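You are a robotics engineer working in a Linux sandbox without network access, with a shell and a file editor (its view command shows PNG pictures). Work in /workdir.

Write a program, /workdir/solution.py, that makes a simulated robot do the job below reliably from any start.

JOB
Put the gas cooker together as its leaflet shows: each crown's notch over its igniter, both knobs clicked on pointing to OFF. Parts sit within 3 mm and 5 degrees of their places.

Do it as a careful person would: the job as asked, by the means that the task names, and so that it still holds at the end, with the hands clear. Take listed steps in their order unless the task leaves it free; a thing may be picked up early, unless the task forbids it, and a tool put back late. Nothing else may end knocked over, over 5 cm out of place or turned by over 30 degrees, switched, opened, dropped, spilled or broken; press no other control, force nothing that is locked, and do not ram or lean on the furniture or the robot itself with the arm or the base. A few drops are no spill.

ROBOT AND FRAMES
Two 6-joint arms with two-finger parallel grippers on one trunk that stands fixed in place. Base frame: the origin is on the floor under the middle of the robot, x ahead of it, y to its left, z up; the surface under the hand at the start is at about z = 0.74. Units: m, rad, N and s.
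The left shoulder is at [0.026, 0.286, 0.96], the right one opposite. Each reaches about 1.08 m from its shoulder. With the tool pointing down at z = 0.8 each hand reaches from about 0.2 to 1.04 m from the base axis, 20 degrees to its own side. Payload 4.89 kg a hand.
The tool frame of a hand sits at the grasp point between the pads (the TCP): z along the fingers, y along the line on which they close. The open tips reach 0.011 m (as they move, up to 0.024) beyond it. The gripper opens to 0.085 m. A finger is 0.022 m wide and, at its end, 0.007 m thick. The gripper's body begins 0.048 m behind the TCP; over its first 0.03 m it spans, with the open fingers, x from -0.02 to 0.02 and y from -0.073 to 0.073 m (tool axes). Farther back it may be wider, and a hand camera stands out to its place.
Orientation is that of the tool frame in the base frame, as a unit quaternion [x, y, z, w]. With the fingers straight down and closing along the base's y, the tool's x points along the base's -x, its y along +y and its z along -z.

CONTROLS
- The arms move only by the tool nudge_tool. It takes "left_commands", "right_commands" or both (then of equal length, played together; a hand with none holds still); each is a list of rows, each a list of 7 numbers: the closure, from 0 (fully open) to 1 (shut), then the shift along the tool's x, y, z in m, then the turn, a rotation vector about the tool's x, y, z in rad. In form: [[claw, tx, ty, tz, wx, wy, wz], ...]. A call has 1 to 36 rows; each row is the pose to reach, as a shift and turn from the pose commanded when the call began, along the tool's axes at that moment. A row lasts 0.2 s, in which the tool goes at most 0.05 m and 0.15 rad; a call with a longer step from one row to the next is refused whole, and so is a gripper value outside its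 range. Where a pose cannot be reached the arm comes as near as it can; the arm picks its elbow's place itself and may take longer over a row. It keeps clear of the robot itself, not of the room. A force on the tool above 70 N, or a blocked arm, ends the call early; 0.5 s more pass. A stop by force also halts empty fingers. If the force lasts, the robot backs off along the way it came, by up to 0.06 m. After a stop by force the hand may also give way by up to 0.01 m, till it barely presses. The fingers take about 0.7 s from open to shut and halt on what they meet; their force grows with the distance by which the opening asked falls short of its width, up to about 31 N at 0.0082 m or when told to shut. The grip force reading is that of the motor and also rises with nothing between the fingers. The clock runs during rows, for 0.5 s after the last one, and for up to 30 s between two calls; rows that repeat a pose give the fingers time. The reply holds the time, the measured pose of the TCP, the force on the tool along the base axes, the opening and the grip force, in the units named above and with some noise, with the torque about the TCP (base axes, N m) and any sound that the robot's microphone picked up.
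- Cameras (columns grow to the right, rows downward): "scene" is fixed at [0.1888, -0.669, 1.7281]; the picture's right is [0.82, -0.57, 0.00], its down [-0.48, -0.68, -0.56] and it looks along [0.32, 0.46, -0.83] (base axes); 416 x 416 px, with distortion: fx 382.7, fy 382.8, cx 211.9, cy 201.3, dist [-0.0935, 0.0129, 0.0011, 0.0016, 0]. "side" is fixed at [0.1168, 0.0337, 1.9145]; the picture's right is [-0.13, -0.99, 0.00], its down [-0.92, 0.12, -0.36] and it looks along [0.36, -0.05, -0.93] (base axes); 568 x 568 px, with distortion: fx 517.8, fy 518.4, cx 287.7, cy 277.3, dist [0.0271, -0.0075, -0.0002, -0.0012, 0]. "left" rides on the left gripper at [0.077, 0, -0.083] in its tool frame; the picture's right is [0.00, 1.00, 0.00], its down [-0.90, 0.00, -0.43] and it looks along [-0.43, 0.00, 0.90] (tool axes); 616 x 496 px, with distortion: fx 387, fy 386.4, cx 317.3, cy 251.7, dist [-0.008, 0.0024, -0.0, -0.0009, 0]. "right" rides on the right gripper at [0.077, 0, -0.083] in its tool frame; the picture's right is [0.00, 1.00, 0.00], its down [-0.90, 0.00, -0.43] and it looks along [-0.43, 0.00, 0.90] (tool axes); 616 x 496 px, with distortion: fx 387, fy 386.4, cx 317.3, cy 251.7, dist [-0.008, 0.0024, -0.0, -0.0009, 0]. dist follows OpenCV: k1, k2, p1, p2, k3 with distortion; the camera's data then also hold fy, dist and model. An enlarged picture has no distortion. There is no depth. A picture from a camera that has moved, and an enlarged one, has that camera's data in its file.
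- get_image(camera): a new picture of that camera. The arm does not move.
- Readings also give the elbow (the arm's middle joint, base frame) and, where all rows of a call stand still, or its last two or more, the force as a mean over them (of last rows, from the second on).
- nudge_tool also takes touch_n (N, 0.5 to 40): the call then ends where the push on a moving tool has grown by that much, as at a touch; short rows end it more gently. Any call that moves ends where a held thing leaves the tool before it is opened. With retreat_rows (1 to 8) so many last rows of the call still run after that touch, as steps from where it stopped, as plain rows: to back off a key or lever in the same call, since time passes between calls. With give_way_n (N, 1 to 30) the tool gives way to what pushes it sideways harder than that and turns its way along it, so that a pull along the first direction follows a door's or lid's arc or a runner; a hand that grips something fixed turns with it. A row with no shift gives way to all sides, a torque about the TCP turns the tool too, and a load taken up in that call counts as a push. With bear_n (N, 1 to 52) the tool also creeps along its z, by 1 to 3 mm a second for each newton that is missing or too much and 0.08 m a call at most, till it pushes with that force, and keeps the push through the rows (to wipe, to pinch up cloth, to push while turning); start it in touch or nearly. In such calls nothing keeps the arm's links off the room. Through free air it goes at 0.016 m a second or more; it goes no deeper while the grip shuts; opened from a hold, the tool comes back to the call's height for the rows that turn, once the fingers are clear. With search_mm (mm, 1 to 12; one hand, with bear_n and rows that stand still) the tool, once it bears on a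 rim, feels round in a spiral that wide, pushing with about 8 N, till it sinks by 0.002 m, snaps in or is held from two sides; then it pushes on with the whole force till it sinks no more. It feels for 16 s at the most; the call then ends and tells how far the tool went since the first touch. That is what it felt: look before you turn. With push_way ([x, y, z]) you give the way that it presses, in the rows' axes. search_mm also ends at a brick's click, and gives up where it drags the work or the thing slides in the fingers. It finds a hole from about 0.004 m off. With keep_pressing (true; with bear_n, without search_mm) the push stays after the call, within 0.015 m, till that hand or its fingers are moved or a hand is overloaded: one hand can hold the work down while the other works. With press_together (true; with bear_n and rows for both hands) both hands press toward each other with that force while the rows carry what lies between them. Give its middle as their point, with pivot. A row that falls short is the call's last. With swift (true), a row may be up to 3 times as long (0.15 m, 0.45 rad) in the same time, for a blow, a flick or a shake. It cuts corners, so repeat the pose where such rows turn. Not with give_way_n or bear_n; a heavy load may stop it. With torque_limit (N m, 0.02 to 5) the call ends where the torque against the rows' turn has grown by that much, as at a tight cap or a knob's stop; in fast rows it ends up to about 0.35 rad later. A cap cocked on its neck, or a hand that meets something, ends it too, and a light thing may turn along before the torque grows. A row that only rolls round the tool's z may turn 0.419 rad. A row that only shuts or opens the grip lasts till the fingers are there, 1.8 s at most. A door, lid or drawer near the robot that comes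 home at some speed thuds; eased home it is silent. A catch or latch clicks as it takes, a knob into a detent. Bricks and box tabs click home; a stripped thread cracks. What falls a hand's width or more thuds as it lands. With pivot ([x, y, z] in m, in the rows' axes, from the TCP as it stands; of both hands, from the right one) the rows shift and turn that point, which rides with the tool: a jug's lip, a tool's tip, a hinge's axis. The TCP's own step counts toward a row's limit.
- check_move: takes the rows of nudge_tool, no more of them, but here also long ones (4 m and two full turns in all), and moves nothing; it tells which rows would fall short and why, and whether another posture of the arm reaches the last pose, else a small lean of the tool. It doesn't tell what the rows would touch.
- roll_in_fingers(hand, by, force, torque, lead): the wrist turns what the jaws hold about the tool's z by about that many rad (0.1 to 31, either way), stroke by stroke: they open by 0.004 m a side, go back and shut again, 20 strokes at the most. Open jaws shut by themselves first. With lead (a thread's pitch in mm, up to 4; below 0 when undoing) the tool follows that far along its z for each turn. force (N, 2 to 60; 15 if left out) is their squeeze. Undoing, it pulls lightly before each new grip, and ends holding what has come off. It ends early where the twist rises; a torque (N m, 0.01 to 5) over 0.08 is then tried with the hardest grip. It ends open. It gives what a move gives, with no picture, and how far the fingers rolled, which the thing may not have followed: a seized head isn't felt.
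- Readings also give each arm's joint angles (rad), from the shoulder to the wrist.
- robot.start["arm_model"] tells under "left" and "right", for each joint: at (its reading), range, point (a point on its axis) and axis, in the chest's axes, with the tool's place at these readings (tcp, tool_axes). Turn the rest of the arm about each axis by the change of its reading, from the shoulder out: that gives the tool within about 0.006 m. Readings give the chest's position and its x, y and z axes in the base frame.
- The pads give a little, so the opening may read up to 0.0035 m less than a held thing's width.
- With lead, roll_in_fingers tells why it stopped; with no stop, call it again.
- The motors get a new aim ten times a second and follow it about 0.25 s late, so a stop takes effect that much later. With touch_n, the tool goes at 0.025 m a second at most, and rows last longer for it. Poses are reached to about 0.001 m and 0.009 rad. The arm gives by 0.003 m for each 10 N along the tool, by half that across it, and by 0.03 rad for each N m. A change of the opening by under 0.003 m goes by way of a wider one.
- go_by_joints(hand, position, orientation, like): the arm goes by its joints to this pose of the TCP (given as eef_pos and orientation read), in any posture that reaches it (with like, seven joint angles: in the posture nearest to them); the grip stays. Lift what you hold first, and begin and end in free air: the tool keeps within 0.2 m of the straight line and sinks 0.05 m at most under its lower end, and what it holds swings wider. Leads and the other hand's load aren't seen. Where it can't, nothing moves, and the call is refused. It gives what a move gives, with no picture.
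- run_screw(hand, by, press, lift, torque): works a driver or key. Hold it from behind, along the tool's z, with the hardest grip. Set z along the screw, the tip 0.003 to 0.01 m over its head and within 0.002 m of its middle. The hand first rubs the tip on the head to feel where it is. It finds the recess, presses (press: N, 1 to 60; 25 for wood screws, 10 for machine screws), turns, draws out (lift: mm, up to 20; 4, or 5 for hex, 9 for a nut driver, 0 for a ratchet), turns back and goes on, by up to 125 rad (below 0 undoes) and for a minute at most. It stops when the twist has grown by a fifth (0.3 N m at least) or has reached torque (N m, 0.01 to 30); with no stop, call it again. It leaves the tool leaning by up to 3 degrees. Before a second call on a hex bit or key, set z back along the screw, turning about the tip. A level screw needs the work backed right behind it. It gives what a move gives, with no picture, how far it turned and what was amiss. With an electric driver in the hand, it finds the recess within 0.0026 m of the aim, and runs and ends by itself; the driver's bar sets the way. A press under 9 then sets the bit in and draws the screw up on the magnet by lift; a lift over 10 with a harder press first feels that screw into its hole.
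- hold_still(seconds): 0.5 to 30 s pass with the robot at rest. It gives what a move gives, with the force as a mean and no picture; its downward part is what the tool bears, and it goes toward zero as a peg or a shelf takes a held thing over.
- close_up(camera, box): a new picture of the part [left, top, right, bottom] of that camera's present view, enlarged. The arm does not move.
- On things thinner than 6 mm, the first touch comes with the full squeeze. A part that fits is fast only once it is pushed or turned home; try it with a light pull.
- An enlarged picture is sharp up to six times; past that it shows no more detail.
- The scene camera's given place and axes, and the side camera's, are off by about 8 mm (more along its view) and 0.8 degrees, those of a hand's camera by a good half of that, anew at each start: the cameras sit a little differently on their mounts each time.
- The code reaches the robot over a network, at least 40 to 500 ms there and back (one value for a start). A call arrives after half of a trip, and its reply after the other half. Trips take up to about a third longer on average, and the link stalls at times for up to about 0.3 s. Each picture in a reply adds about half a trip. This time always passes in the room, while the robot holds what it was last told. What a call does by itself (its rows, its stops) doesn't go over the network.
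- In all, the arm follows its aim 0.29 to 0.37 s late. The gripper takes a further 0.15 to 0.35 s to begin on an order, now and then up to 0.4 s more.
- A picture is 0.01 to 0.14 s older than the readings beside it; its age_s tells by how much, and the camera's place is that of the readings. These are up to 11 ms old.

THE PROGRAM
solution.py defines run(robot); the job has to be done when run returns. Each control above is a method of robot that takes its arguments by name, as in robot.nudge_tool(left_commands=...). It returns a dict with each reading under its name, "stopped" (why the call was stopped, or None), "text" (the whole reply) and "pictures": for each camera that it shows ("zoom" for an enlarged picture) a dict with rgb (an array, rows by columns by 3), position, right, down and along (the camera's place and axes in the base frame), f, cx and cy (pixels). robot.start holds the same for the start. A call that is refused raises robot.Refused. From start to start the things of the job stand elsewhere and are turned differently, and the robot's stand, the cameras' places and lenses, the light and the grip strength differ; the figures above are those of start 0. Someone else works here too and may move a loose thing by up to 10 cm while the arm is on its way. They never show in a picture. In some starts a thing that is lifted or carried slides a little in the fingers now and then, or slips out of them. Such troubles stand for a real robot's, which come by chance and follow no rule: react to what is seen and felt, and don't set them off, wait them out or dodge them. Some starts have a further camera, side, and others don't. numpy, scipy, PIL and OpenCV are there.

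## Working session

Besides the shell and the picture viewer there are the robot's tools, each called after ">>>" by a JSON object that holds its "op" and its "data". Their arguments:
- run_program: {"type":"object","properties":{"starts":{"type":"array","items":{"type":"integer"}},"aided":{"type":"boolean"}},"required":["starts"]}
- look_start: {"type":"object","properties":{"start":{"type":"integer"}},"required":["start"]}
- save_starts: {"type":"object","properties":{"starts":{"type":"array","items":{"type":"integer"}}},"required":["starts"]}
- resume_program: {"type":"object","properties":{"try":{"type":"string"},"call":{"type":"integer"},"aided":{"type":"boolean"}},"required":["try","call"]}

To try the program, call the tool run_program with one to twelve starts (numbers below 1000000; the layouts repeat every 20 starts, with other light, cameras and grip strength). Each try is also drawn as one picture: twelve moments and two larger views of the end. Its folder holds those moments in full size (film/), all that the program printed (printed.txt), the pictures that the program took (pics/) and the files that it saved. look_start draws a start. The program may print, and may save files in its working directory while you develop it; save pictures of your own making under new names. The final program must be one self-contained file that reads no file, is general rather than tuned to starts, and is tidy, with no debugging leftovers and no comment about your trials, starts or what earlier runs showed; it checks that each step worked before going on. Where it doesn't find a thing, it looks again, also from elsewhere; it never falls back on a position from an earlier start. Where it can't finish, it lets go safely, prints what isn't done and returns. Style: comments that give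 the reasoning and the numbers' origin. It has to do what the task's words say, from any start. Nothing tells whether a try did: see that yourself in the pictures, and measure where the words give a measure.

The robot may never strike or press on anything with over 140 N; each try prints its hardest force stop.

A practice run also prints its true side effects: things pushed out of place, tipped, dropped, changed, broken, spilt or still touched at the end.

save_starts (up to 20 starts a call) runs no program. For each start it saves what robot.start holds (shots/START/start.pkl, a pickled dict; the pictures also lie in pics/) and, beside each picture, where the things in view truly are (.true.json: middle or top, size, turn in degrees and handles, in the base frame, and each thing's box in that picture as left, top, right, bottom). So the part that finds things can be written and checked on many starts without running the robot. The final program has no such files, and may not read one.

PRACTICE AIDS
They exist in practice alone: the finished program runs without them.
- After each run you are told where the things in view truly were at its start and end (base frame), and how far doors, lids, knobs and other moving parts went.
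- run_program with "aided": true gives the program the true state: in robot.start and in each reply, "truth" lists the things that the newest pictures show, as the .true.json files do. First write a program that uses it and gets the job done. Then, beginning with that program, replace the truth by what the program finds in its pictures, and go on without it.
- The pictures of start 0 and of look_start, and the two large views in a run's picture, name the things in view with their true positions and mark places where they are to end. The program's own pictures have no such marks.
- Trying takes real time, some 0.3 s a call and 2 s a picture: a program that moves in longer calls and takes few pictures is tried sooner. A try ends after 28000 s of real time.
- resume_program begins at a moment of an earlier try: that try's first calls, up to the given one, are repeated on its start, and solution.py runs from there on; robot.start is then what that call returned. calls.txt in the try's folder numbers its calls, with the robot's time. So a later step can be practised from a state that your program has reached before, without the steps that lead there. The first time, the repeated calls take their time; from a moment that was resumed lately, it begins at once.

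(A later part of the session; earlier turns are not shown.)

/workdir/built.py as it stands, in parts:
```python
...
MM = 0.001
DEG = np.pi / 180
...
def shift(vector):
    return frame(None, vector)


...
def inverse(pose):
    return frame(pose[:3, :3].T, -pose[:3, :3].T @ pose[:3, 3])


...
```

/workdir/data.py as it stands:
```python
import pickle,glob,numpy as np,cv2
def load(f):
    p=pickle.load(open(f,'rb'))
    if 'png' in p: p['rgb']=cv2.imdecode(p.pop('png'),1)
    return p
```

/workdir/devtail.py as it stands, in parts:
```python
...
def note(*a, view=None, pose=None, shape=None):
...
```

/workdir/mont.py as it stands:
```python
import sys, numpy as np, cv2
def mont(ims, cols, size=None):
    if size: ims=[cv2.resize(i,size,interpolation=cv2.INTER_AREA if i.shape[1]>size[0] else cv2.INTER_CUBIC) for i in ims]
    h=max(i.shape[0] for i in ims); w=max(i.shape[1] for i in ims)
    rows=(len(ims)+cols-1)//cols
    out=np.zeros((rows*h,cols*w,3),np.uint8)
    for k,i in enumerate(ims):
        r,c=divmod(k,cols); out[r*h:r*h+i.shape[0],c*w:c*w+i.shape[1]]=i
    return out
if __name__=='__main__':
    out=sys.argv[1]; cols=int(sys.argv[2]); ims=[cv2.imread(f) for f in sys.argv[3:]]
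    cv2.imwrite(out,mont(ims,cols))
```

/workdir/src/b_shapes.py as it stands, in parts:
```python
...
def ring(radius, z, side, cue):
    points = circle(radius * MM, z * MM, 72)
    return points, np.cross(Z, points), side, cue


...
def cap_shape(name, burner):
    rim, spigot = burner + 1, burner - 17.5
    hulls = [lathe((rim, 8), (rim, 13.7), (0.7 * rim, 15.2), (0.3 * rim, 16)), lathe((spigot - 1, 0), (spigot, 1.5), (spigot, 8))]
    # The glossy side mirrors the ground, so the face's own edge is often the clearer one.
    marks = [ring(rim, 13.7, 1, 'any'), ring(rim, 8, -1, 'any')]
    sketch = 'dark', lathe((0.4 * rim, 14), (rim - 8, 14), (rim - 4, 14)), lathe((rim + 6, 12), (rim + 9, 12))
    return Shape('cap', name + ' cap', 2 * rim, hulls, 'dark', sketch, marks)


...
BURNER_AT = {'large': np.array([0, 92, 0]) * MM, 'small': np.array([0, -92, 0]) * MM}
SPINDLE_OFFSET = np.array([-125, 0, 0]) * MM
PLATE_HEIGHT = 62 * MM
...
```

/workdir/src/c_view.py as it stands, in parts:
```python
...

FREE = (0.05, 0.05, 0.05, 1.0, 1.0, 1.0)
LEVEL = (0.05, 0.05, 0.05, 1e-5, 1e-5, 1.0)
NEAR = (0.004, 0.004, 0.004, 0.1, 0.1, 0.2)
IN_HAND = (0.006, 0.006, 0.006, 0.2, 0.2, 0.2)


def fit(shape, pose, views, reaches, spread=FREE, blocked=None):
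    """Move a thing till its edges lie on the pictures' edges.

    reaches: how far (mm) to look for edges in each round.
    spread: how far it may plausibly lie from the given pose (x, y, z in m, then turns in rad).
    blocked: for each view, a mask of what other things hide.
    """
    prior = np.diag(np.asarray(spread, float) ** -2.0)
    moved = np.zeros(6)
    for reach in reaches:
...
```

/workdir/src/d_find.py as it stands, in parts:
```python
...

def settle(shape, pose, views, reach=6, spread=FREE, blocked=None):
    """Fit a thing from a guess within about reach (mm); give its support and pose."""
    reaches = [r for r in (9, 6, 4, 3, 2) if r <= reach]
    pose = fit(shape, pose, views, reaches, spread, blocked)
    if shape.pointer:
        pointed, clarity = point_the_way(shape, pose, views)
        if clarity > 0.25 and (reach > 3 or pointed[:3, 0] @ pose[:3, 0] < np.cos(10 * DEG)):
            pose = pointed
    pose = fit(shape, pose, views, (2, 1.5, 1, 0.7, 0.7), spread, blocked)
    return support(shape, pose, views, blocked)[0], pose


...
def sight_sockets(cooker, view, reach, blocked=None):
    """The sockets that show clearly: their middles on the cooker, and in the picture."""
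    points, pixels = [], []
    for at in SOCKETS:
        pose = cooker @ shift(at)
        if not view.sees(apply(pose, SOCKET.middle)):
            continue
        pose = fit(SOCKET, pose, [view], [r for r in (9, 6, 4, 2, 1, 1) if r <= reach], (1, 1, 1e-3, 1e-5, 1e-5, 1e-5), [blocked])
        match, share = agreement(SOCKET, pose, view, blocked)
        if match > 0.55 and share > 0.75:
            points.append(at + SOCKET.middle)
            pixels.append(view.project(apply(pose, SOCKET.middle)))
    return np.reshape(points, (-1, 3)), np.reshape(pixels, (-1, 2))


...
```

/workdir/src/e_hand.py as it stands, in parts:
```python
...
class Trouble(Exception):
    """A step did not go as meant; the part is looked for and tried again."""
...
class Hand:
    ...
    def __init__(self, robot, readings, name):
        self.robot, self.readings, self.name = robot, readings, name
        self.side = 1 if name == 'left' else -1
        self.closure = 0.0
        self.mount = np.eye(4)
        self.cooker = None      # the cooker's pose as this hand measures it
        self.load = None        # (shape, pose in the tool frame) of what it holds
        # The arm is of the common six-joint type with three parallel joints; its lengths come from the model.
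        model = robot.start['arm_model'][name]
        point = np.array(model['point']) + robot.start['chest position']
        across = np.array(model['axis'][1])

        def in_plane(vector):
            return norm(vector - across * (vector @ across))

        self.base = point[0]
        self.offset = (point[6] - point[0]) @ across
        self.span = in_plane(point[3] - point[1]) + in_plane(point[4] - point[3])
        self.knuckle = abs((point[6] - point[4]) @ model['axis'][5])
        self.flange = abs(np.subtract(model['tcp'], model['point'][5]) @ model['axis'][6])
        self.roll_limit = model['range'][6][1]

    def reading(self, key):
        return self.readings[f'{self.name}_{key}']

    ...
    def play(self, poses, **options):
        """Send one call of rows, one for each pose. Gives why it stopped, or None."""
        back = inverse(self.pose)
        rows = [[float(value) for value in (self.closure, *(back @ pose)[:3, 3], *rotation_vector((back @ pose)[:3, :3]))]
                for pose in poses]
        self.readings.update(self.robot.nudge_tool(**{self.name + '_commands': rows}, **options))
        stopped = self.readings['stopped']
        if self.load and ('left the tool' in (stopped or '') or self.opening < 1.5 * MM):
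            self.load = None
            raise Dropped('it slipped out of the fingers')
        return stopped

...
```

```bash
cd /workdir && cat src/g_job.py devtail.py dbg.py
```

```text
# ---------------------------------------------------------------------------
# The job
# ---------------------------------------------------------------------------

def leaflet_steps():
    """The leaflet's steps in their order: (name, shape, place on the cooker).

    A pan lies on the plate. A crown's ring (10 mm over its foot) lies on the 22 mm burner, with its
    notch toward the knobs, where the igniter stands. A cap's disc (8 mm over its foot) lies on the
    crown. A grid's legs stand on the plate inside the sockets. A knob sits on its spindle's collar.
    """
    steps = []
    for shapes, offset, yaw in ((PANS, (0, 0, 0), 0), (CROWNS, (0, 0, 12), np.pi), (CAPS, (0, 0, 28), 0),
                                (GRID, (0, 0, 0.7), 0), (KNOB, SPINDLE_OFFSET / MM + (0, 0, 2), 0)):
        for size, at in BURNER_AT.items():
            shape = shapes[size] if isinstance(shapes, dict) else shapes
            name = shape.name if isinstance(shapes, dict) else f'{shape.name} of the {size} burner'
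            steps.append((name, shape, shift(at + np.multiply(offset, MM)) @ turn(Z * yaw)))
    return steps


def misfit(shape, pose, goal):
    """How far a part is from its place: sideways and upward (m), tilted and turned (rad)."""
    error = inverse(goal) @ pose
    middle = apply(error, shape.middle) - shape.middle
    return np.array([norm(middle[:2]), middle[2], tilt_of(error), wrap(yaw_of(error), shape.period) if shape.period else 0])


# The job allows 3 mm and 5 degrees; the rest is kept for the error of measuring.
TOLERANCE = np.array([2.2 * MM, 2.0 * MM, 3.5 * DEG, 3.5 * DEG])
# How far over its seat a part first meets the cooker: a pan meets the burner, a crown the igniter,
# a cap the crown, a grid the sockets and a knob the spindle.
ENTRY = {'pan': 22 * MM, 'crown': 12 * MM, 'cap': 8 * MM, 'grid': 7 * MM, 'knob': 15 * MM}


class Job:
    def __init__(self, robot):
        self.robot = robot
        self.readings = dict(robot.start)
        self.hands = [Hand(robot, self.readings, name) for name in ('left', 'right')]
        self.cooker = None
        self.loose = {shape: [] for _, shape, _ in leaflet_steps()}     # shape: [(belief, pose)]
        self.fitted = []                                                # [(shape, place on the cooker)]
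        self.surveys = 0

    # ----- getting about -----

    def terrain(self):
        if self.cooker is None:
            # Nothing of the job stands higher than this, the leaflet aside.
            return Terrain(TABLE + 0.12, [])
        things = [(shape, pose) for shape, found in self.loose.items() for sure, pose in found if sure > 0.5]
        things += [(shape, self.cooker @ place) for shape, place in self.fitted]
        hulls = [apply(self.cooker, hull) for hull in cooker_hulls()]
        return Terrain(self.cooker[2, 3] - PLATE_HEIGHT, hulls + [apply(pose, hull) for shape, pose in things for hull in shape.hulls])

    def middle(self):
        """The middle of the work: the cooker's, or straight ahead while that is not known."""
        if self.cooker is None:
            return np.array([0.57, 0, TABLE + PLATE_HEIGHT])
        return apply(self.cooker, [*BODY.mean(axis=1), 0])

    def hand_for(self, point):
        return self.hands[int(point[1] < self.middle()[1])]

    def park(self, hand):
        rest = shift([0.36, self.middle()[1] + 0.37 * hand.side, TABLE + 0.31]) @ DOWN
        if norm(hand.pose[:3, 3] - rest[:3, 3]) > 0.02:
            hand.move(*route(hand, rest, self.terrain()), step=0.048)

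    def travel(self, hand, target):
        """Take a hand to a pose through free air, with the other hand out of the way."""
        self.park(self.hands[hand is self.hands[0]])
        stopped = hand.move(*route(hand, target, self.terrain()), step=0.03 if hand.load else 0.048)
        if stopped:
            raise Trouble(f'the {hand.name} hand was stopped on its way: {stopped}')

    def view_from(self, hand, eye, pitch, yaw=0.0):
        self.travel(hand, camera_pose(eye, pitch, yaw))
        return hand.look()

    def view_of(self, hand, point, back, inward=0.0, height=0.24):
        """A picture of a point from above, from the robot's side and never from far out, where a wall may be."""
        eye = point + [-back, -hand.side * inward, height]
        eye[0] = np.clip(eye[0], 0.22, self.middle()[0] + 0.2)
        eye[1] = np.clip(eye[1], self.middle()[1] - 0.4, self.middle()[1] + 0.4)
        # Aimed a little beyond the point, which then shows above the fingers.
        return self.view_from(hand, eye, np.arctan2(point[0] - eye[0], height) + 8 * DEG)

    # ----- finding the cooker and the parts -----

    def find_cooker(self):
        """Find the cooker, and measure it and each camera's mount. Gives the pictures taken."""
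        views = {hand: [] for hand in self.hands}
        for rows in ((0.42, 0.58), (0.33, 0.5), (0.46, 0.66)):
            for hand in self.hands:
                views[hand] += [self.view_from(hand, (x, 0.12 * hand.side, TABLE + 0.40), 12 * DEG) for x in rows]
            score, guess = sweep(COOKER, sum(views.values(), []), TABLE + PLATE_HEIGHT, 1)[0]
            if score < 0.4:
                continue
            self.cooker = guess
            if all(self.measure_cooker(hand, guess, views[hand]) for hand in self.hands[::-1]):
                self.cooker = face_cooker(self.hands[1].cooker, sum(views.values(), []))
                for hand in self.hands:
                    if hand.cooker[:3, 0] @ self.cooker[:3, 0] < 0:
                        hand.cooker = hand.cooker @ turn(Z * np.pi)
                return sum(views.values(), [])
            self.cooker = None
        raise Trouble('the cooker was not found')

    def measure_cooker(self, hand, guess, views):
        """Only turning the camera tells its mount's error from the cooker's place, so look from three sides."""
        for yaw, slant in ((0, 35), (75, 15), (-75, 15)):
            eye = guess[:3, 3] + 0.29 * (Z * np.cos(slant * DEG) - heading(yaw * DEG) * np.sin(slant * DEG))
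            views.append(self.view_from(hand, eye, (slant + 6) * DEG, yaw * DEG))
        hand.mount, hand.cooker, miss = calibrate(guess, views)
        return miss is not None and miss < 0.6

    def survey(self, shapes, views=()):
        """Look over the whole table for these parts; each survey looks from other places than the last."""
        middle, views = self.middle(), list(views)
        spots = ([(-0.15, 0.37), (0.04, 0.37), (0.04, 0.08)], [(-0.22, 0.1), (-0.22, 0.4), (-0.05, 0.28), (0.1, 0.4), (0.1, 0.12)],
                 [(-0.1, 0.05), (-0.28, 0.25), (-0.08, 0.42), (0.12, 0.28), (0.12, 0.0)])[self.surveys % 3]
        self.surveys += 1
        for hand in self.hands:
            views += [self.view_from(hand, (max(middle[0] + x, 0.25), middle[1] + y * hand.side, middle[2] + 0.32), 10 * DEG)
                      for x, y in spots]
        for shape in shapes:
            self.loose[shape] = self.unfitted(shape, candidates(shape, views, self.cooker))

    def unfitted(self, shape, found):
        """Those candidates that are worth a look and are not a part that is already fitted."""
        places = [apply(self.cooker @ place, shape.middle) for other, place in self.fitted if other.kind == shape.kind]
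        return [(sure, pose) for sure, pose in found
                if sure > 0.3 and all(norm(apply(pose, shape.middle) - place) > shape.width / 4 for place in places)]

    def inspect(self, shape, point):
        """Look closely for a part near a point. Gives the hand, the part's pose and the pictures, or None."""
        hand = self.hand_for(point)
        for _ in range(3):
            views = [self.view_of(hand, point, 0.02)]
            found = self.unfitted(shape, candidates(shape, views, hand.cooker, point, 0.17))
            if not found:
                return None
            pose = found[0][1]
            seen = apply(pose, shape.middle)
            views.append(self.view_of(hand, seen, 0.1, 0.06, 0.21))
            pose = examine(shape, frame(None, seen - shape.middle) @ turn(Z * yaw_of(pose)), views)[1]
            if belief(shape, pose, views, hand.cooker) > 0.55 and self.unfitted(shape, [(1, pose)]):
                return hand, pose, views
            if found[0][0] < 0.5 and norm(seen - point) < 0.03:
                return None
            point = seen
        return None

    def find(self, shape, goal):
        """Go through the likely places of a part, nearest first; when none is left, survey again."""
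        for _ in range(4):
            while self.loose[shape]:
                self.loose[shape].sort(key=lambda option: -min(option[0], 0.55) + 0.1 * norm(option[1][:3, 3] - goal[:3, 3]))
                point = apply(self.loose[shape][0][1], shape.middle)
                found = self.inspect(shape, point)
                self.loose[shape].pop(0)
                if found:
                    self.loose[shape] = [option for option in self.loose[shape]
                                         if norm(option[1][:3, 3] - found[1][:3, 3]) > shape.width / 2]
                    return found
            self.survey([shape])
        return None

    def expect(self, shape, pose):
        """Note that a part lies about here, to be looked at first."""
        self.loose[shape].insert(0, (1.0, pose))

    # ----- handling -----

    def pick(self, hand, shape, pose, views, goal):
        """Grip a part and lift it clear."""
        self.last = pose
        cost, grip = choose_grip(hand, shape, pose, goal, self.terrain())
        note('grip', shape.name, hand.name, cost, pose)
        hand.closure = 1 - grip.opening / FULL_OPENING
        self.expect(shape, pose)
        try:
            self.travel(hand, pose @ shift(Z * (shape.height + 0.02 - grip.tool[2, 3] + 0.024)) @ grip.tool)
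        finally:
            self.loose[shape].pop(0)
        # It may have been moved meanwhile: a last look from just above.
        view = hand.look()
        match, closer = settle(shape, pose, views + [view], 3, NEAR if tilt_of(pose) > 0.1 * DEG or shape.kind != 'cap' else LEVEL)
        note('closer', shape.name, match, agreement(shape, closer, view), closer)
        if agreement(shape, closer, view)[0] < 0.45:
            raise Trouble('it is no longer where it was seen')
        self.last = pose = closer
        target = pose @ grip.tool
        clear = shape.height + 3 * MM - apply(grip.tool, Z * finger_reach(grip.opening))[2]
        hand.move(target @ shift(-Z * clear), step=0.015)
        hand.move(target, step=0.005, touch_n=6)
        if norm(hand.pose[:3, 3] - target[:3, 3]) > 3 * MM:
            raise Trouble('the fingers did not get down to it')
        hand.open_to(0)
        note('gripped', hand.opening, grip.width, (inverse(target) @ hand.pose)[:3, 3])
        if not max(grip.width - 4 * MM, 1.5 * MM) < hand.opening < grip.width + 4 * MM:
            raise Trouble('the fingers did not close on it as expected')
        # The pads have drawn the part to their middle and turned it to lie along them.
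        slip = (inverse(hand.pose) @ target)[:3, 3] * [1, 0, 1]
        hand.load = shape, shift(slip) @ inverse(grip.tool)
        hand.move(shift(Z * 0.025) @ hand.pose, step=0.015)
        return grip

    def measure_in_hand(self, hand):
        """From one picture, measure how the part sits in the fingers and where the cooker lies under it."""
        shape, held = hand.load
        view = hand.look()
        guess = view.tool @ held
        match, pose = settle(shape, guess, [view], 3, IN_HAND)
        if match < 0.7:
            # It may have slid or swung between the pads.
            pinch = apply(view.tool, Z * (finger_reach(hand.opening) - 5 * MM))
            guesses = [shift(view.tool[:3, :3] @ [x * MM, 0, z * MM]) @ turned(guess, view.tool[:3, 1] * swung * DEG, pinch)
                       for x, z, swung in ((0, 0, 0), (-7, 0, 0), (7, 0, 0), (0, 7, 0), (0, 0, -10), (0, 0, 10), (0, 0, -22), (0, 0, 22))]
            match, pose = max([(match + 0.03, pose)] + [settle(shape, other, [view], 6, IN_HAND) for other in guesses],
                              key=lambda trial: trial[0])
        note('in hand', shape.name, match, inverse(view.tool) @ pose, held, view=view, pose=pose, shape=shape)
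        if match < 0.4:
            raise Trouble('it cannot be made out in the fingers')
        hand.load = shape, inverse(view.tool) @ pose
        return view

    def place(self, hand, grip, place):
        """Carry the held part to its place, line it up there and lower it onto its seat."""
        shape = hand.load[0]
        points = hand_points(grip.opening)
        cost, goal = best_placing(hand, shape, hand.load[1], hand.cooker @ place, points, self.terrain())
        entry = ENTRY[shape.kind]
        hover = entry + (20 if shape.kind in ('pan', 'crown') else 12) * MM

        def over(height):
            return shift(Z * height) @ goal @ inverse(hand.load[1])

        self.travel(hand, over(hover))
        for _ in range(3):
            self.measure_in_hand(hand)
            hand.move(over(hover), over(entry + 3 * MM), step=0.01)
            if norm(hand.pose[:2, 3] - over(0)[:2, 3]) > 0.5 * MM:
                hand.move(over(entry + 3 * MM))
            note('entry', (hand.pose[:3, 3] - over(entry + 3 * MM)[:3, 3]))
            stopped = hand.move(over(-1.5 * MM), step=0.003, touch_n=7)
            short = hand.pose[2, 3] - over(0)[2, 3]
            note('lowered', stopped, short, hand.pose[:3, 3] - over(0)[:3, 3], hand.reading('wrist_force'))
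            if shape.kind == 'knob' and short < 8 * MM:
                self.click_on(hand)
                return
            if short < 2 * MM:
                return
            hand.move(shift(Z * (hover - short)) @ hand.pose, step=0.01)
        raise Trouble('it would not go down onto its seat')

    def click_on(self, hand):
        """Push a knob home."""
        for force in (15, 25, 35):
            hand.play([hand.pose] * 10, bear_n=force)
            note('push', force, self.readings['text'][-400:], hand.reading('wrist_force'), hand.pose[:3, 3])
            if 'click' in self.readings['text']:
                return

    def let_go(self, hand, opening):
        """Open the fingers, and draw them back along their length."""
        hand.load = None
        hand.open_to(opening)
        hand.move(hand.pose @ shift(-Z * 0.035), step=0.015)

    def check(self, hand, shape, place):
        """Look whether a part sits in its place. Gives that, and the pose in which it was seen."""
        goal = hand.cooker @ place
        views = []
        for back, inward in ((0.07, 0.0), (-0.02, 0.05)):
            views.append(self.view_of(hand, apply(goal, shape.middle), back, inward, 0.19))
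            match, pose = settle(shape, goal, views, 3, NEAR)
            errors = np.abs(misfit(shape, pose, goal))
            note('check', shape.name, match, errors / [MM, MM, DEG, DEG], view=views[-1], pose=pose, shape=shape)
            if match > 0.55 and (errors < 0.7 * TOLERANCE).all():
                break
        return match > 0.45 and (errors < TOLERANCE).all()

    def fit_part(self, name, shape, place):
        for _ in range(8):
            hand = None
            try:
                found = self.find(shape, self.cooker @ place)
                if found is None:
                    print(f'The {name} was not found.')
                    return False
                hand, pose, views = found
                grip = self.pick(hand, shape, pose, views, hand.cooker @ place)
                self.place(hand, grip, place)
                self.let_go(hand, grip.opening)
                self.last = hand.cooker @ place
                self.fitted.append((shape, place))
                if self.check(hand, shape, place):
                    return True
                self.fitted.pop()
                raise Trouble('it does not sit right')
            except Trouble as trouble:
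                print(f'The {name}: {trouble}.')
                if hand is not None:
                    if isinstance(trouble, Dropped):
                        self.last = shift([*hand.pose[:2, 3], self.cooker[2, 3] - 0.03])
                    hand.load = None
                    hand.open_to(min(hand.opening + 0.012, FULL_OPENING))
                    hand.move(hand.pose @ shift(-Z * 0.035), step=0.015)
                    self.expect(shape, self.last)
            finally:
                if hand is not None:
                    hand.closure = 0.0
        return False

    def run(self):
        steps = leaflet_steps()
        try:
            self.survey(self.loose, self.find_cooker())
            while steps and self.fit_part(*steps[0]):
                steps.pop(0)
        except Trouble as trouble:
            print(f'Stopped: {trouble}.')
        for hand in self.hands:
            self.park(hand)
        print('Not done: ' + ', '.join(name for name, _, _ in steps) + '.' if steps else 'The cooker is put together.')


def run(robot):
    Job(robot).run()


# ---- development only ----
import pickle as _pk, time as _tm
np.set_printoptions(precision=1, suppress=True, linewidth=200)
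_LOG = open('log.txt', 'w')
_print = print
def print(*a, **k):
    _print(*a, **k)
    if 'file' not in k:
        _print(*a, file=_LOG, flush=True)
_D = {'n': 0, 'truth': None, 'job': None}
_NAMES = {'large drip pan': 'large drip pan', 'small drip pan': 'small drip pan', 'large crown': 'large burner crown', 'small crown': 'small burner crown',
          'large cap': 'large cooker ring cap', 'small cap': 'small cooker ring cap', 'grid': 'square cooker grid', 'knob': 'gas knob'}


def _fmt(a):
    if isinstance(a, np.ndarray) and a.shape == (4, 4):
        return '<%s tilt %.1f yaw %.1f>' % (a[:3, 3] * 1000, tilt_of(a) / DEG, yaw_of(a) / DEG)
    if isinstance(a, np.ndarray) and a.shape == (3,) and np.abs(a).max() < 1.2:
        return str(a * 1000)
    if isinstance(a, (float, np.floating)):
        return '%.4g' % a
    if isinstance(a, tuple):
        return '(' + ' '.join(map(_fmt, a)) + ')'
    if isinstance(a, str) and 'as much as' in a:
        return 'TOUCH'
    return str(a)


def note(*a, view=None, pose=None, shape=None):
    extra = ''
    if view is not None and getattr(view, 'truth', None):
        ts = [t for t in view.truth if t['name'] == _NAMES[shape.name]]
        if ts:
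            m = apply(pose, shape.middle)
            t = min(ts, key=lambda t: norm(t['centre'] - m))
            extra = ' | vs truth %s tilt %.1f/%s yaw %.1f' % ((m - t['centre']) * 1000, tilt_of(pose) / DEG, t['tilt'],
                                                          wrap(yaw_of(pose) - (t['yaw'] + 90 * (shape.kind == 'knob')) * DEG, shape.period) / DEG if shape.period else 0)
    print('  [%d p%d]' % (_D.get('calls', 0), _D['n'] - 1), *map(_fmt, a), extra, flush=True, file=_LOG)


_look = Hand.look
def _dev_look(self):
    rep = self.robot.get_image(camera=self.name)
    _D['calls'] = _D.get('calls', 0) + 1
    p = rep['pictures'][self.name]
    v = View(p, self.pose, self.mount, self.opening)
    v.truth = rep.get('truth')
    _pk.dump({**{k: x for k, x in p.items() if k != 'rgb'}, 'png': cv2.imencode('.png', p['rgb'])[1], 'tool': self.pose, 'mount': self.mount, 'w': self.opening,
              'hand': self.name, 'cooker': self.cooker, 'truth': v.truth, 'load': self.load and (self.load[0].name, self.load[1])}, open('v%03d.pkl' % _D['n'], 'wb'))
    _D['n'] += 1
    return v
Hand.look = _dev_look
_play = Hand.play
def _dev_play(self, poses, **options):
    _D['calls'] = _D.get('calls', 0) + 1
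    try:
        return _play(self, poses, **options)
    finally:
        r = self.readings
        other = {k: r.pop(k) for k in list(r) if not k.startswith(('left', 'right', 'chest')) and k not in ('pictures', 'truth', 'text', 't', 'stopped', 'arm_model')}
        other = {k: v for k, v in other.items() if not k.startswith('stopped in')}
        if other or (r['stopped'] and 'as much as' not in r['stopped']):
            note('call', self.name, r['stopped'], other, self.pose, self.reading('wrist_force'))
Hand.play = _dev_play
_fc = Job.find_cooker
def _dev_fc(self):
    out = _fc(self)
    for h in self.hands:
        note('cooker', h.name, h.cooker, h.mount[:3, 3])
    return out
Job.find_cooker = _dev_fc
_sv = Job.survey
def _dev_sv(self, shapes, views=()):
    _sv(self, shapes, views)
    note('survey', '; '.join(s.name + ' ' + ' '.join('%.2f@%d,%d' % (b, *(p[:2, 3] * 1000)) for b, p in self.loose[s]) for s in shapes))
Job.survey = _dev_sv
import glob,pickle,numpy as np,cv2,time,sys
from mont import mont
from data import load
import os
_src=''.join(open(f).read() for f in sorted(glob.glob('/workdir/src/*.py')))
open('/workdir/built.py','w').write(_src)
from built import *
np.set_printoptions(precision=4,suppress=True,linewidth=170)
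CAMT=frame(np.array([[0,1,0],[-.9026,0,-.4305],[-.4305,0,.9026]]).T,[0.077,0,-0.083]); CAMT[:3,:3]=Rotation.from_matrix(CAMT[:3,:3]).as_matrix()
def old_view(p,mount,w):
    ax=np.column_stack([p[k] for k in('right','down','along')])
    return View(p,frame(Rotation.from_matrix(ax).as_matrix(),p['position'])@inverse(CAMERA_ON_TOOL),mount,w)
def mnt(he): return shift(he[:3])@turn(he[3:])
def draw(view,items,zoom=1,crop=None,gain=1.0,mask=False):
    im=np.clip(255*(view.rgb/255)**(1/gain),0,255).astype(np.uint8)[:,:,::-1].copy()
    if mask: im[view.hidden>0]=im[view.hidden>0]//2+np.uint8([60,0,60])
    o=np.zeros(2)
    if crop is not None:
        c=view.project(crop[0]); h=int(crop[1]*view.scale(crop[0])); o=np.round(c-h).astype(int)
        im=cv2.warpAffine(im,np.float32([[1,0,-o[0]],[0,1,-o[1]]]),(2*h,2*h)); zoom=crop[2]/(2*h)
    im=cv2.resize(im,None,fx=zoom,fy=zoom,interpolation=cv2.INTER_CUBIC)
    for shape,pose in items:
        for cue,P,n in contours(shape,pose,view)[0]:
            for q in (view.project(P)-o+.5)*zoom-.5: cv2.circle(im,tuple(np.round(q*4).astype(int)),3,(0,0,255),-1,cv2.LINE_AA,2)
        if shape.kind in('crown','knob'):
            a=(view.project(apply(pose,[[0,0,shape.height],[shape.width/2,0,shape.height]]))-o+.5)*zoom-.5
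            cv2.line(im,tuple(a[0].astype(int)),tuple(a[1].astype(int)),(0,255,0),1)
    return im
SHAPES={s.name:s for s in [*PANS.values(),*CROWNS.values(),*CAPS.values(),GRID,KNOB]}
def RV(run,n):
    d=glob.glob(f'/workdir/runs/{run}')[0]; p=load(f'{d}/v{n:03d}.pkl'); v=View(p,p['tool'],p['mount'],p['w']); v.p=p
    if p['load']: v.shape=SHAPES[p['load'][0]]; v.guess=p['tool']@p['load'][1]
    return v
```

```bash
cd /workdir && ls runs && cat runs/011_start0/log.txt | cut -c1-260 | head -150; cat data.py; ls shots/0 shots/0/pics
```

```text
002_start2
003_start0
004_start0
005_start0
006_start0
006_start5
007_start0
007_start11
007_start13
007_start16
007_start17
007_start2
007_start3
007_start6
007_start7
007_start9
008_start0
009_start0
010_start0
011_start0
  [24 p9] cooker left <[528.1 -70.1 801.1] tilt 0.0 yaw 0.2> [ 4.3  0.6 -1.4] 
  [24 p9] cooker right <[528.1 -70.  802.1] tilt 0.0 yaw 0.1> [-2.2  0.5 -6.7] 
  [37 p15] survey large drip pan 0.97@413,-479 0.41@382,332; small drip pan 0.89@381,322; large crown 0.84@500,-348; small crown 0.81@518,179; large cap 0.79@595,-348 0.49@219,194 0.31@692,207; small cap 0.82@690,207 0.47@401,203 0.46@598,-347; grid 0.87@643,-
  [41 p17] grip large drip pan right 0.7789 <[ 413.3 -479.8  748.1] tilt 0.0 yaw -0.0> 
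  [43 p18] closer large drip pan 0.891 (0.8748 0.8027) <[ 413.2 -479.8  748.1] tilt 0.2 yaw -0.0> 
  [46 p18] gripped 0.0037 0.0035 [0.5 0.4 0.5] 
  [49 p19] in hand large drip pan 0.6725 <[  0.8 -41.2  46.9] tilt 156.1 yaw 170.6> <[ -0.5 -43.   46.8] tilt 159.0 yaw 170.7>  | vs truth [-1.4  1.5  1.7] tilt 3.1/3 yaw 0.0
  [51 p19] entry [-0.1  1.   0.1] 
  [52 p19] lowered TOUCH 0.001459 [-0.4  0.2  1.5] [0.7, 1.1, -0.3] 
  [56 p20] check large drip pan 0.5995 [1.4 0.2 0.4 0. ]  | vs truth [ 0.7 -0.3 -0.1] tilt 0.4/0 yaw 0.0
  [61 p22] grip small drip pan left 1.039 <[382.  323.  746.8] tilt 0.0 yaw 0.0> 
  [63 p23] closer small drip pan 0.8674 (0.7824 0.8009) <[381.9 323.  747.3] tilt 0.4 yaw -0.0> 
  [66 p23] gripped 0.0046 0.0035 [ 0.1  0.5 -0.5] 
  [69 p24] in hand small drip pan 0.7358 <[ 0.4 36.9 49. ] tilt 156.8 yaw 161.5> <[-0.1 37.4 45.7] tilt 159.0 yaw 161.2>  | vs truth [-0.7 -0.5 -0.9] tilt 2.5/2 yaw 0.0
  [71 p24] entry [-0.7 -0.6  0.7] 
  [72 p24] lowered None -0.0001267 [ 0.7 -0.1 -0.1] [-0.8, 0.2, 4.4] 
  [77 p25] check small drip pan 0.6527 [1.2 0.4 0.2 0. ]  | vs truth [ 0.5  0.1 -1.3] tilt 0.2/0 yaw 0.0
  [82 p27] grip large crown right 0.365 <[ 501.1 -349.2  747.7] tilt 0.0 yaw 137.6> 
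  [84 p28] closer large crown 0.8419 (0.7993 1) <[ 500.8 -349.3  747.6] tilt 0.5 yaw 137.5> 
  [87 p28] gripped 0.0567 0.058 [ 0.5  0.4 -0.4] 
  [90 p29] in hand large crown 0.7717 <[ 0.  -0.1 31.7] tilt 179.5 yaw 2.1> <[-0.5  0.  32.4] tilt 180.0 yaw -0.0>  | vs truth [-0.3 -0.6 -0.3] tilt 0.9/1 yaw -2.2
  [92 p29] entry [-0.2  0.3  0.3] 
  [93 p29] lowered None -0.0001794 [ 0.3  0.4 -0.2] [1.2, -0.7, 1.8] 
  [97 p30] check large crown 0.8156 [0.8 0.8 0.2 2.5]  | vs truth [ 0.5 -0.6 -0.8] tilt 0.2/0 yaw -0.4
  [99 p31] check large crown 0.7577 [0.5 0.1 0.9 2.4]  | vs truth [ 0.1 -0.6 -0.1] tilt 0.9/0 yaw -0.5
  [104 p33] grip small crown left 1.428 <[519.1 179.5 746.5] tilt 0.0 yaw -25.9> 
  [106 p34] closer small crown 0.7912 (0.7235 1) <[518.6 179.5 746.9] tilt 0.9 yaw -25.8> 
  [109 p34] gripped 0.0458 0.046 [-0.2 -0.5 -0.1] 
  [112 p35] in hand small crown 0.7598 <[ 0.3 -0.2 34.4] tilt 179.0 yaw -30.1> <[ 0.2 -0.  34.4] tilt 180.0 yaw -30.0>  | vs truth [-0.1 -0.2 -1.5] tilt 1.1/1 yaw -0.3
  [113 p35] entry [ 0.  -0.4 -0.5] 
  [114 p35] lowered None -0.0001126 [ 0.1 -0.1 -0.1] [0.6, 0.8, 1.1] 
  [118 p36] check small crown 0.8114 [0.1 0.5 0.7 0.2]  | vs truth [ 0.3 -0.1 -1.5] tilt 0.7/0 yaw -0.0
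  [123 p38] grip large cap right 0.0003138 <[ 595.5 -348.6  747.3] tilt 0.0 yaw 0.0> 
  [125 p39] closer large cap 0.7724 (0.7364 1) <[ 595.5 -348.9  747.2] tilt 0.0 yaw 0.0> 
  [128 p39] gripped 0.0585 0.06 [ 0.8  0.5 -0.2] 
  [131 p40] in hand large cap 0.6639 <[-1.4  0.  27.3] tilt 179.5 yaw 170.0> <[-0.8  0.  26.5] tilt 180.0 yaw 170.0>  | vs truth [ 1.7  0.4 -2.1] tilt 0.7/1 yaw 0.0
  [133 p40] entry [ 0.4 -0.1 -0. ] 
  [134 p40] lowered TOUCH -0.0007024 [ 0.4 -0.1 -0.7] [0.6, 1.0, -0.4] 
  [138 p41] check large cap 0.7827 [1.  2.2 1.6 0. ]  | vs truth [ 1.4  0.  -3.2] tilt 1.6/0 yaw 0.0
  [140 p42] check large cap 0.7277 [1.3 0.4 1.6 0. ]  | vs truth [ 0.4 -0.2 -1.3] tilt 1.6/0 yaw 0.0
  [145 p44] grip small cap left 0.000274 <[691.4 207.6 746.7] tilt 0.0 yaw -0.0> 
  [147 p45] closer small cap 0.7219 (0.6348 1) <[691.4 207.4 746.8] tilt 0.0 yaw 0.0> 
  [150 p45] gripped 0.0468 0.048 [-0.   0.5 -0.9] 
  [153 p46] in hand small cap 0.8216 <[-1.3  0.1 30.9] tilt 179.5 yaw 170.0> <[ 0.  -0.  29.7] tilt 180.0 yaw 170.0>  | vs truth [ 1.2 -0.7 -2.6] tilt 0.8/1 yaw 0.0
  [155 p46] entry [-0.4  0.3  0.1] 
  [156 p46] lowered None -0.0005791 [ 0.2 -0.2 -0.6] [-1.1, 0.9, 2.6] 
  [160 p47] check small cap 0.7977 [0.9 2.6 2.5 0. ]  | vs truth [ 1.9 -0.4 -4.6] tilt 2.5/0 yaw 0.0
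  [162 p48] check small cap 0.686 [1.5 1.  3.  0. ]  | vs truth [ 0.  -0.4 -0.9] tilt 3.0/0 yaw 0.0
  [166 p50] grip grid left 8.76 <[642.2 392.8 743.5] tilt 3.4 yaw 66.1> 
  [168 p51] closer grid 0.8028 (0.7988 0.6511) <[642.3 392.9 743.2] tilt 3.3 yaw 66.1> 
  [171 p51] gripped 0.0055 0.0055 [ 0.1 -0.8 -0.4] 
  [174 p52] in hand grid 0.7213 <[44.1  0.2 66.2] tilt 179.3 yaw -0.1> <[44.9  0.  65.9] tilt 180.0 yaw -0.0>  | vs truth [ 0.7 -0.3 -1.2] tilt 0.7/0 yaw -0.1
  [176 p52] entry [-0.1  0.4  0.1] 
  [177 p52] lowered None -0.0008055 [ 0.1 -0.7 -0.8] [-0.6, -0.8, -1.1] 
  [181 p53] check grid 0.7387 [0.5 0.4 0.3 0.1]  | vs truth [ 0.4  0.5 -1.3] tilt 0.3/0 yaw 0.3
  [186 p55] grip grid right 0.1565 <[ 644.  -504.1  744.4] tilt 3.2 yaw 78.4> 
  [188 p56] closer grid 0.8266 (0.6952 0.6605) <[ 643.9 -504.4  744.1] tilt 3.2 yaw 78.4> 
  [191 p56] gripped 0.0058 0.0055 [-0.1 -0.4 -1.2] 
  [194 p57] in hand grid 0.7831 <[46.  -0.1 66.1] tilt 179.7 yaw 89.9> <[45.1  0.  66.6] tilt 180.0 yaw 90.0>  | vs truth [ 0.   0.1 -0.2] tilt 0.6/1 yaw -0.3
  [195 p57] entry [-0.2 -0.3  0.2] 
  [196 p57] lowered None -0.0005349 [ 0.4 -1.  -0.5] [-0.2, -0.8, 3.3] 
  [200 p58] check grid 0.8179 [0.7 0.7 0.1 0.1]  | vs truth [-0.7  0.3 -0.6] tilt 0.1/0 yaw 0.2
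  [205 p60] grip knob left 0.8638 <[392.3 201.1 747.1] tilt 0.0 yaw 72.0> 
  [207 p61] closer knob 0.7936 (0.76 0.9677) <[392.3 201.4 747.2] tilt 1.3 yaw 72.3> 
  [210 p61] gripped 0.0102 0.01 [ 0.3 -0.  -1.5] 
  [213 p62] in hand knob 0.794 <[-0.3  0.1 43.7] tilt 178.3 yaw 178.4> <[-0.3  0.  43.5] tilt 180.0 yaw 180.0>  | vs truth [ 0.8 -0.1 -1. ] tilt 1.6/2 yaw 1.8
  [214 p62] entry [ 0.1  0.3 -0.1] 
  [215 p62] lowered TOUCH 0.01254 [ 0.7 -0.1 12.5] [0.9, 0.9, 0.1] 
  [217 p63] in hand knob 0.826 <[-0.2  0.1 43.7] tilt 178.1 yaw 178.6> <[-0.3  0.1 43.7] tilt 178.3 yaw 178.4>  | vs truth [ 0.6  0.1 -1.1] tilt 0.4/0 yaw 1.0
  [218 p63] entry [-0.3 -0.3  0.3] 
  [219 p63] lowered TOUCH 0.0132 [ 0.4 -0.3 13.2] [1.0, 0.6, -0.9] 
  [221 p64] in hand knob 0.805 <[-0.2  0.1 43.7] tilt 178.2 yaw 178.6> <[-0.2  0.1 43.7] tilt 178.1 yaw 178.6>  | vs truth [-0.3  0.1 -1.8] tilt 0.3/1 yaw 1.0
  [222 p64] entry [-0.1  0.3 -0.4] 
  [223 p64] lowered TOUCH 0.01212 [ 1.   0.  12.1] [3.1, 1.1, 1.4] 
The knob of the large burner: it would not go down onto its seat.
  [232 p67] grip knob left 5.154 <[676.7  39.5 739.3] tilt 0.0 yaw -4.4> 
  [234 p68] closer knob 0.852 (0.7945 1) <[676.6  39.4 739.7] tilt 0.7 yaw -4.6> 
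  [237 p68] gripped 0.0354 0.036 [-0.1  0.6 -0.6] 
  [239 p68] call left None {'heard': 'snap'} <[404.4  22.2 862.9] tilt 179.7 yaw 160.1> [0.9, -0.2, 3.0] 
  [240 p69] in hand knob 0.5693 <[ 4.7  0.6 24.7] tilt 172.3 yaw 160.7> <[ 0.1 -0.  30.7] tilt 180.0 yaw 160.0>  | vs truth [-6.7  2.5  4.9] tilt 7.4/1 yaw -1.6
  [242 p69] entry [ 0.9  0.3 -0.1] 
  [243 p69] lowered TOUCH 0.01658 [ 1.4  0.5 16.6] [1.3, 1.1, 0.3] 
  [245 p70] in hand knob 0.3711 <[ 7.2  3.8 15.6] tilt 165.9 yaw 158.3> <[ 4.7  0.6 24.7] tilt 172.3 yaw 160.7>  | vs truth [-3.5  1.7 -4.2] tilt 10.5/2 yaw -0.5
The knob of the large burner: it cannot be made out in the fingers.
  [270 p81] survey knob 0.74@404,22 
  [275 p83] grip knob left 1.104 <[404.7  21.9 803.9] tilt 0.0 yaw -1.4> 
  [277 p84] closer knob 0.7828 (0.7234 0.9574) <[404.6  22.1 804.4] tilt 0.8 yaw -2.2> 
  [280 p84] gripped 0.01 0.01 [ 0.6  0.1 -0.4] 
  [281 p84] call left None {'heard': 'pop'} <[404.5  22.7 871.8] tilt 179.0 yaw 177.6> [0.1, -0.3, 0.0] 
  [283 p85] in hand knob 0.7727 <[-1.3  0.1 43.3] tilt 179.4 yaw 178.3> <[-0.6  0.  42.4] tilt 180.0 yaw 180.0>  | vs truth [-0.3 -0.4 -0.8] tilt 0.6/1 yaw 2.1
  [285 p85] entry [-0.2  0.4 -0.4] 
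  [286 p85] lowered TOUCH 0.01177 [ 1.4  0.6 11.8] [3.7, -1.0, -0.4] 
  [288 p86] in hand knob 0.7942 <[-1.3  0.1 43.4] tilt 179.6 yaw 178.9> <[-1.3  0.1 43.3] tilt 179.4 yaw 178.3>  | vs truth [ 0.6  0.  -0.9] tilt 0.7/1 yaw 0.8
  [290 p86] entry [-0.1 -0.8  0.3] 
  [291 p86] lowered TOUCH 0.01229 [ 1.2  0.3 12.3] [0.5, 0.4, 0.3] 
  [293 p87] in hand knob 0.7959 <[-1.4  0.1 43.5] tilt 179.4 yaw 178.4> <[-1.3  0.1 43.4] tilt 179.6 yaw 178.9>  | vs truth [ 0.3  0.4 -1.1] tilt 0.6/1 yaw 1.8
  [294 p87] entry [ 0.4 -0.1 -0.1] 
  [295 p87] lowered TOUCH 0.01195 [ 1.6  0.5 11.9] [2.2, 1.2, 0.6] 
The knob of the large burner: it would not go down onto its seat.
  [302 p89] grip knob left 0.8336 <[405.2  21.9 805.3] tilt 0.0 yaw -1.9> 
  [304 p90] closer knob 0.7814 (0.7617 0.9574) <[405.1  22.  805.4] tilt 1.1 yaw -1.5> 
  [307 p90] gripped 0.0099 0.01 [ 0.1  0.5 -0.4] 
  [310 p91] in hand knob 0.7953 <[ 0.2  0.2 43.1] tilt 178.6 yaw 178.6> <[-0.1  0.  42.4] tilt 180.0 yaw 180.0>  | vs truth [-0.3 -0.3 -1. ] tilt 1.6/0 yaw 1.5
  [311 p91] entry [ 0.2 -0.1 -0.4] 
  [312 p91] lowered TOUCH 0.01224 [ 1.1  0.2 12.2] [0.4, 0.2, 0.2] 
  [314 p92] in hand knob 0.7882 <[ 0.2  0.1 43. ] tilt 179.2 yaw 178.9> <[ 0.2  0.2 43.1] tilt 178.6 yaw 178.6>  | vs truth [ 0.1  0.1 -0.9] tilt 0.6/2 yaw 1.6
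  [316 p92] entry [-0.1  0.7  0.2] 
  [317 p92] lowered TOUCH 0.0124 [ 0.9  0.3 12.4] [0.5, 1.0, 0.8] 
  [319 p93] in hand knob 0.792 <[ 0.2  0.2 43.2] tilt 178.9 yaw 178.8> <[ 0.2  0.1 43. ] tilt 179.2 yaw 178.9>  | vs truth [ 0.6  0.  -0.8] tilt 0.6/1 yaw 1.6
  [321 p93] entry [ 0.2 -0.8 -0.4] 
  [322 p93] lowered TOUCH 0.01259 [ 0.6  0.2 12.6] [0.7, 0.2, 0.7] 
The knob of the large burner: it would not go down onto its seat.
  [348 p104] survey knob  
  [362 p110] survey knob 0.32@817,-196 
  [386 p121] survey knob  
  [408 p131] survey knob  
The knob of the large burner was not found.
Not done: knob of the large burner, knob of the small burner.
import pickle,glob,numpy as np,cv2
def load(f):
    p=pickle.load(open(f,'rb'))
    if 'png' in p: p['rgb']=cv2.imdecode(p.pop('png'),1)
    return p
shots/0:
pics
start.pkl

shots/0/pics:
000_left.json
000_left.png
000_left.true.json
000_right.json
000_right.png
000_right.true.json
000_scene.json
000_scene.png
000_scene.true.json
000_side.json
000_side.png
000_side.true.json
```

View /workdir/start0/pics/000_side.png

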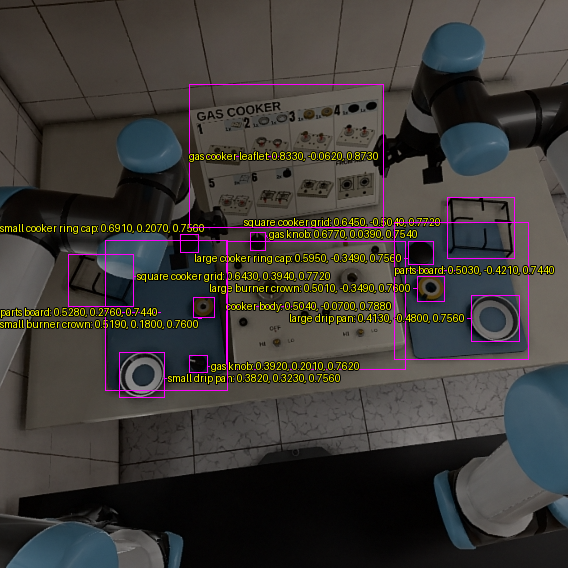

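```bash
cd /workdir && python3 - <<'EOF'
import re
def sub(f,a,b,n=1):
    s=open(f).read(); assert a in s,(f,a); open(f,'w').write(s.replace(a,b) if n==0 else s.replace(a,b,n))
B='src/b_shapes.py'; C='src/c_view.py'; E='src/e_hand.py'
sub(B,'np.array([-125, 0, 0])','np.array([-123, 0, 0])')
sub(B,'rim, spigot = burner + 1, burner - 17.5','rim, spigot = burner + 0.5, burner - 17')
sub(B,'(rim, 13.7), (0.7','(rim, 13.5), (0.7'); sub(B,'ring(rim, 13.7, 1','ring(rim, 13.5, 1')
sub(C,'''FREE = (0.05, 0.05, 0.05, 1.0, 1.0, 1.0)
LEVEL = (0.05, 0.05, 0.05, 1e-5, 1e-5, 1.0)
NEAR = (0.004, 0.004, 0.004, 0.1, 0.1, 0.2)
IN_HAND = (0.006, 0.006, 0.006, 0.2, 0.2, 0.2)


def fit(shape, pose, views, reaches, spread=FREE, blocked=None):
    """Move a thing till its edges lie on the pictures' edges.

    reaches: how far (mm) to look for edges in each round.
    spread: how far it may plausibly lie from the given pose (x, y, z in m, then turns in rad).
    blocked: for each view, a mask of what other things hide.
    """
    prior = np.diag(np.asarray(spread, float) ** -2.0)
''','''def spread(shifts, turns, axes=np.eye(3)):
    """How far a thing may plausibly lie from a guess (mm and degrees along three axes), as a weight matrix."""
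    both = np.kron(np.eye(2), axes)
    return both @ np.diag(np.concatenate([np.multiply(shifts, MM), np.multiply(turns, DEG)]) ** -2.0) @ both.T


FIXED = 1e-3
FREE = spread((50, 50, 50), (60, 60, 60))
LEVEL = spread((50, 50, 50), (FIXED, FIXED, 60))
NEAR = spread((4, 4, 4), (6, 6, 12))
SIDEWAYS = spread((1000, 1000, 1), (FIXED, FIXED, FIXED))


def fit(shape, pose, views, reaches, prior=FREE, blocked=None):
    """Move a thing till its edges lie on the pictures' edges.

    reaches: how far (mm) to look for edges in each round.
    prior: the spread of the given pose.
    blocked: for each view, a mask of what other things hide.
    """
''')
D='src/d_find.py'
sub(D,'reach=6, spread=FREE','reach=6, prior=FREE'); sub(D,'reaches, spread, blocked','reaches, prior, blocked'); sub(D,'0.7, 0.7), spread, blocked','0.7, 0.7), prior, blocked')
sub(D,'(1, 1, 1e-3, 1e-5, 1e-5, 1e-5)','SIDEWAYS')
sub(E,'''        self.readings.update(self.robot.nudge_tool(**{self.name + '_commands': rows}, **options))
        stopped = self.readings['stopped']
''','''        try:
            reply = self.robot.nudge_tool(**{self.name + '_commands': rows}, **options)
        except self.robot.Refused as refusal:
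            raise Trouble(f'a move was refused ({refusal})') from None
        self.readings.update(reply)
        self.heard += str(reply.get('heard', ''))
        stopped = reply['stopped']
''')
sub(E,'''        self.load = None        # (shape, pose in the tool frame) of what it holds
''','''        self.load = None        # (shape, pose in the tool frame) of what it holds
        self.heard = ''         # the sounds during its moves
''')
G='src/g_job.py'
sub(G,'''        match, pose = settle(shape, guess, [view], 3, IN_HAND)
        if match < 0.7:''','''        # Flat pads fix a part across their faces; it can only slide and swing along them.
        pinched = spread((6, FIXED, 6), (FIXED, 12, FIXED), view.tool[:3, :3])
        loose = spread((6, 6, 6), (12, 12, 12))
        match, pose = settle(shape, guess, [view], 3, pinched)
        trial = settle(shape, guess, [view], 3, loose)
        note('pinched', match, inverse(view.tool) @ pose, 'loose', trial[0], inverse(view.tool) @ trial[1], view=view, pose=trial[1], shape=shape)
        if trial[0] > match + 0.05:
            match, pose = trial
        if match < 0.65:''')
sub(G,'settle(shape, other, [view], 6, IN_HAND)','settle(shape, other, [view], 6, loose)')
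sub(G,'''        for force in (15, 25, 35):
            hand.play([hand.pose] * 10, bear_n=force)
            note('push', force, self.readings['text'][-400:], hand.reading('wrist_force'), hand.pose[:3, 3])
            if 'click' in self.readings['text']:
                return
''','''        for force in (6, 10, 14, 18, 25, 35):
            if 'snap' in hand.heard:
                break
            hand.play([hand.pose] * 10, bear_n=force)
            note('push', force, self.readings['text'][-200:], hand.reading('wrist_force'), hand.pose[:3, 3])
        hand.heard = ''
        for _ in range(6):
            hand.play([shift(Z * 0.7 * MM) @ hand.pose] * 4)
            note('pull', hand.reading('wrist_force'), hand.pose[:3, 3])
''')
sub(G,"shape.kind == 'knob' and short < 8 * MM","shape.kind == 'knob' and short < 14 * MM")
EOF
cat >> devtail.py <<'EOF'
_ONLY = ['knob']
if _ONLY:
    _ls = leaflet_steps
    leaflet_steps = lambda: [s for s in _ls() if s[1].kind in _ONLY]
EOF
./mk.sh
```

```text
1361 solution.py
```

>>> {"op": "run_program", "data": {"starts": [1], "aided": true}}

```text
start 1: the program ran to its end; ended at 332 s after 167 calls; force stops 0; side effects: none; picture: runs/012_start1/film.png
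truly, at the start (base frame, m): cooker body middle [0.554, 0.03, 0.788], turned -90.0 degrees; large drip pan middle [0.44, -0.425, 0.756], turned -70.0 degrees; large burner crown middle [0.448, -0.238, 0.76], turned -146.0 degrees; large cooker ring cap middle [0.564, -0.249, 0.756], turned -105.0 degrees; square cooker grid middle [0.611, -0.404, 0.772], turned 83.0 degrees; small drip pan middle [0.401, 0.503, 0.756], turned 90.0 degrees; small burner crown middle [0.533, 0.459, 0.76], turned 2.0 degrees; small cooker ring cap middle [0.393, 0.332, 0.756], turned 38.0 degrees; square cooker grid middle [0.679, 0.464, 0.772], turned -99.0 degrees; gas knob middle [0.731, -0.118, 0.754], turned 78.0 degrees; gas knob middle [0.653, 0.313, 0.762], turned -92.0 degrees; parts board middle [0.55, 0.399, 0.744], turned -88.0 degrees; parts board middle [0.556, -0.325, 0.744], turned -91.0 degrees; gas cooker leaflet middle [0.885, 0.014, 0.873], turned -91.0 degrees
truly, at the end (base frame, m): cooker body middle [0.554, 0.03, 0.788], turned -90.0 degrees; large drip pan middle [0.44, -0.425, 0.756], turned -70.0 degrees; large burner crown middle [0.448, -0.238, 0.76], turned -146.0 degrees; large cooker ring cap middle [0.564, -0.249, 0.756], turned -105.0 degrees; square cooker grid middle [0.611, -0.404, 0.772], turned 83.0 degrees; small drip pan middle [0.401, 0.503, 0.756], turned 90.0 degrees; small burner crown middle [0.533, 0.459, 0.76], turned 2.0 degrees; small cooker ring cap middle [0.393, 0.332, 0.756], turned 38.0 degrees; square cooker grid middle [0.679, 0.464, 0.772], turned -99.0 degrees; gas knob middle [0.437, -0.102, 0.816], turned 49.0 degrees; gas knob middle [0.455, 0.122, 0.819], turned -90.0 degrees; parts board middle [0.55, 0.399,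 0.744], turned -88.0 degrees; parts board middle [0.556, -0.325, 0.744], turned -91.0 degrees
The knob of the small burner: it slipped out of the fingers.
The knob of the small burner was not found.
Not done: knob of the small burner.
```

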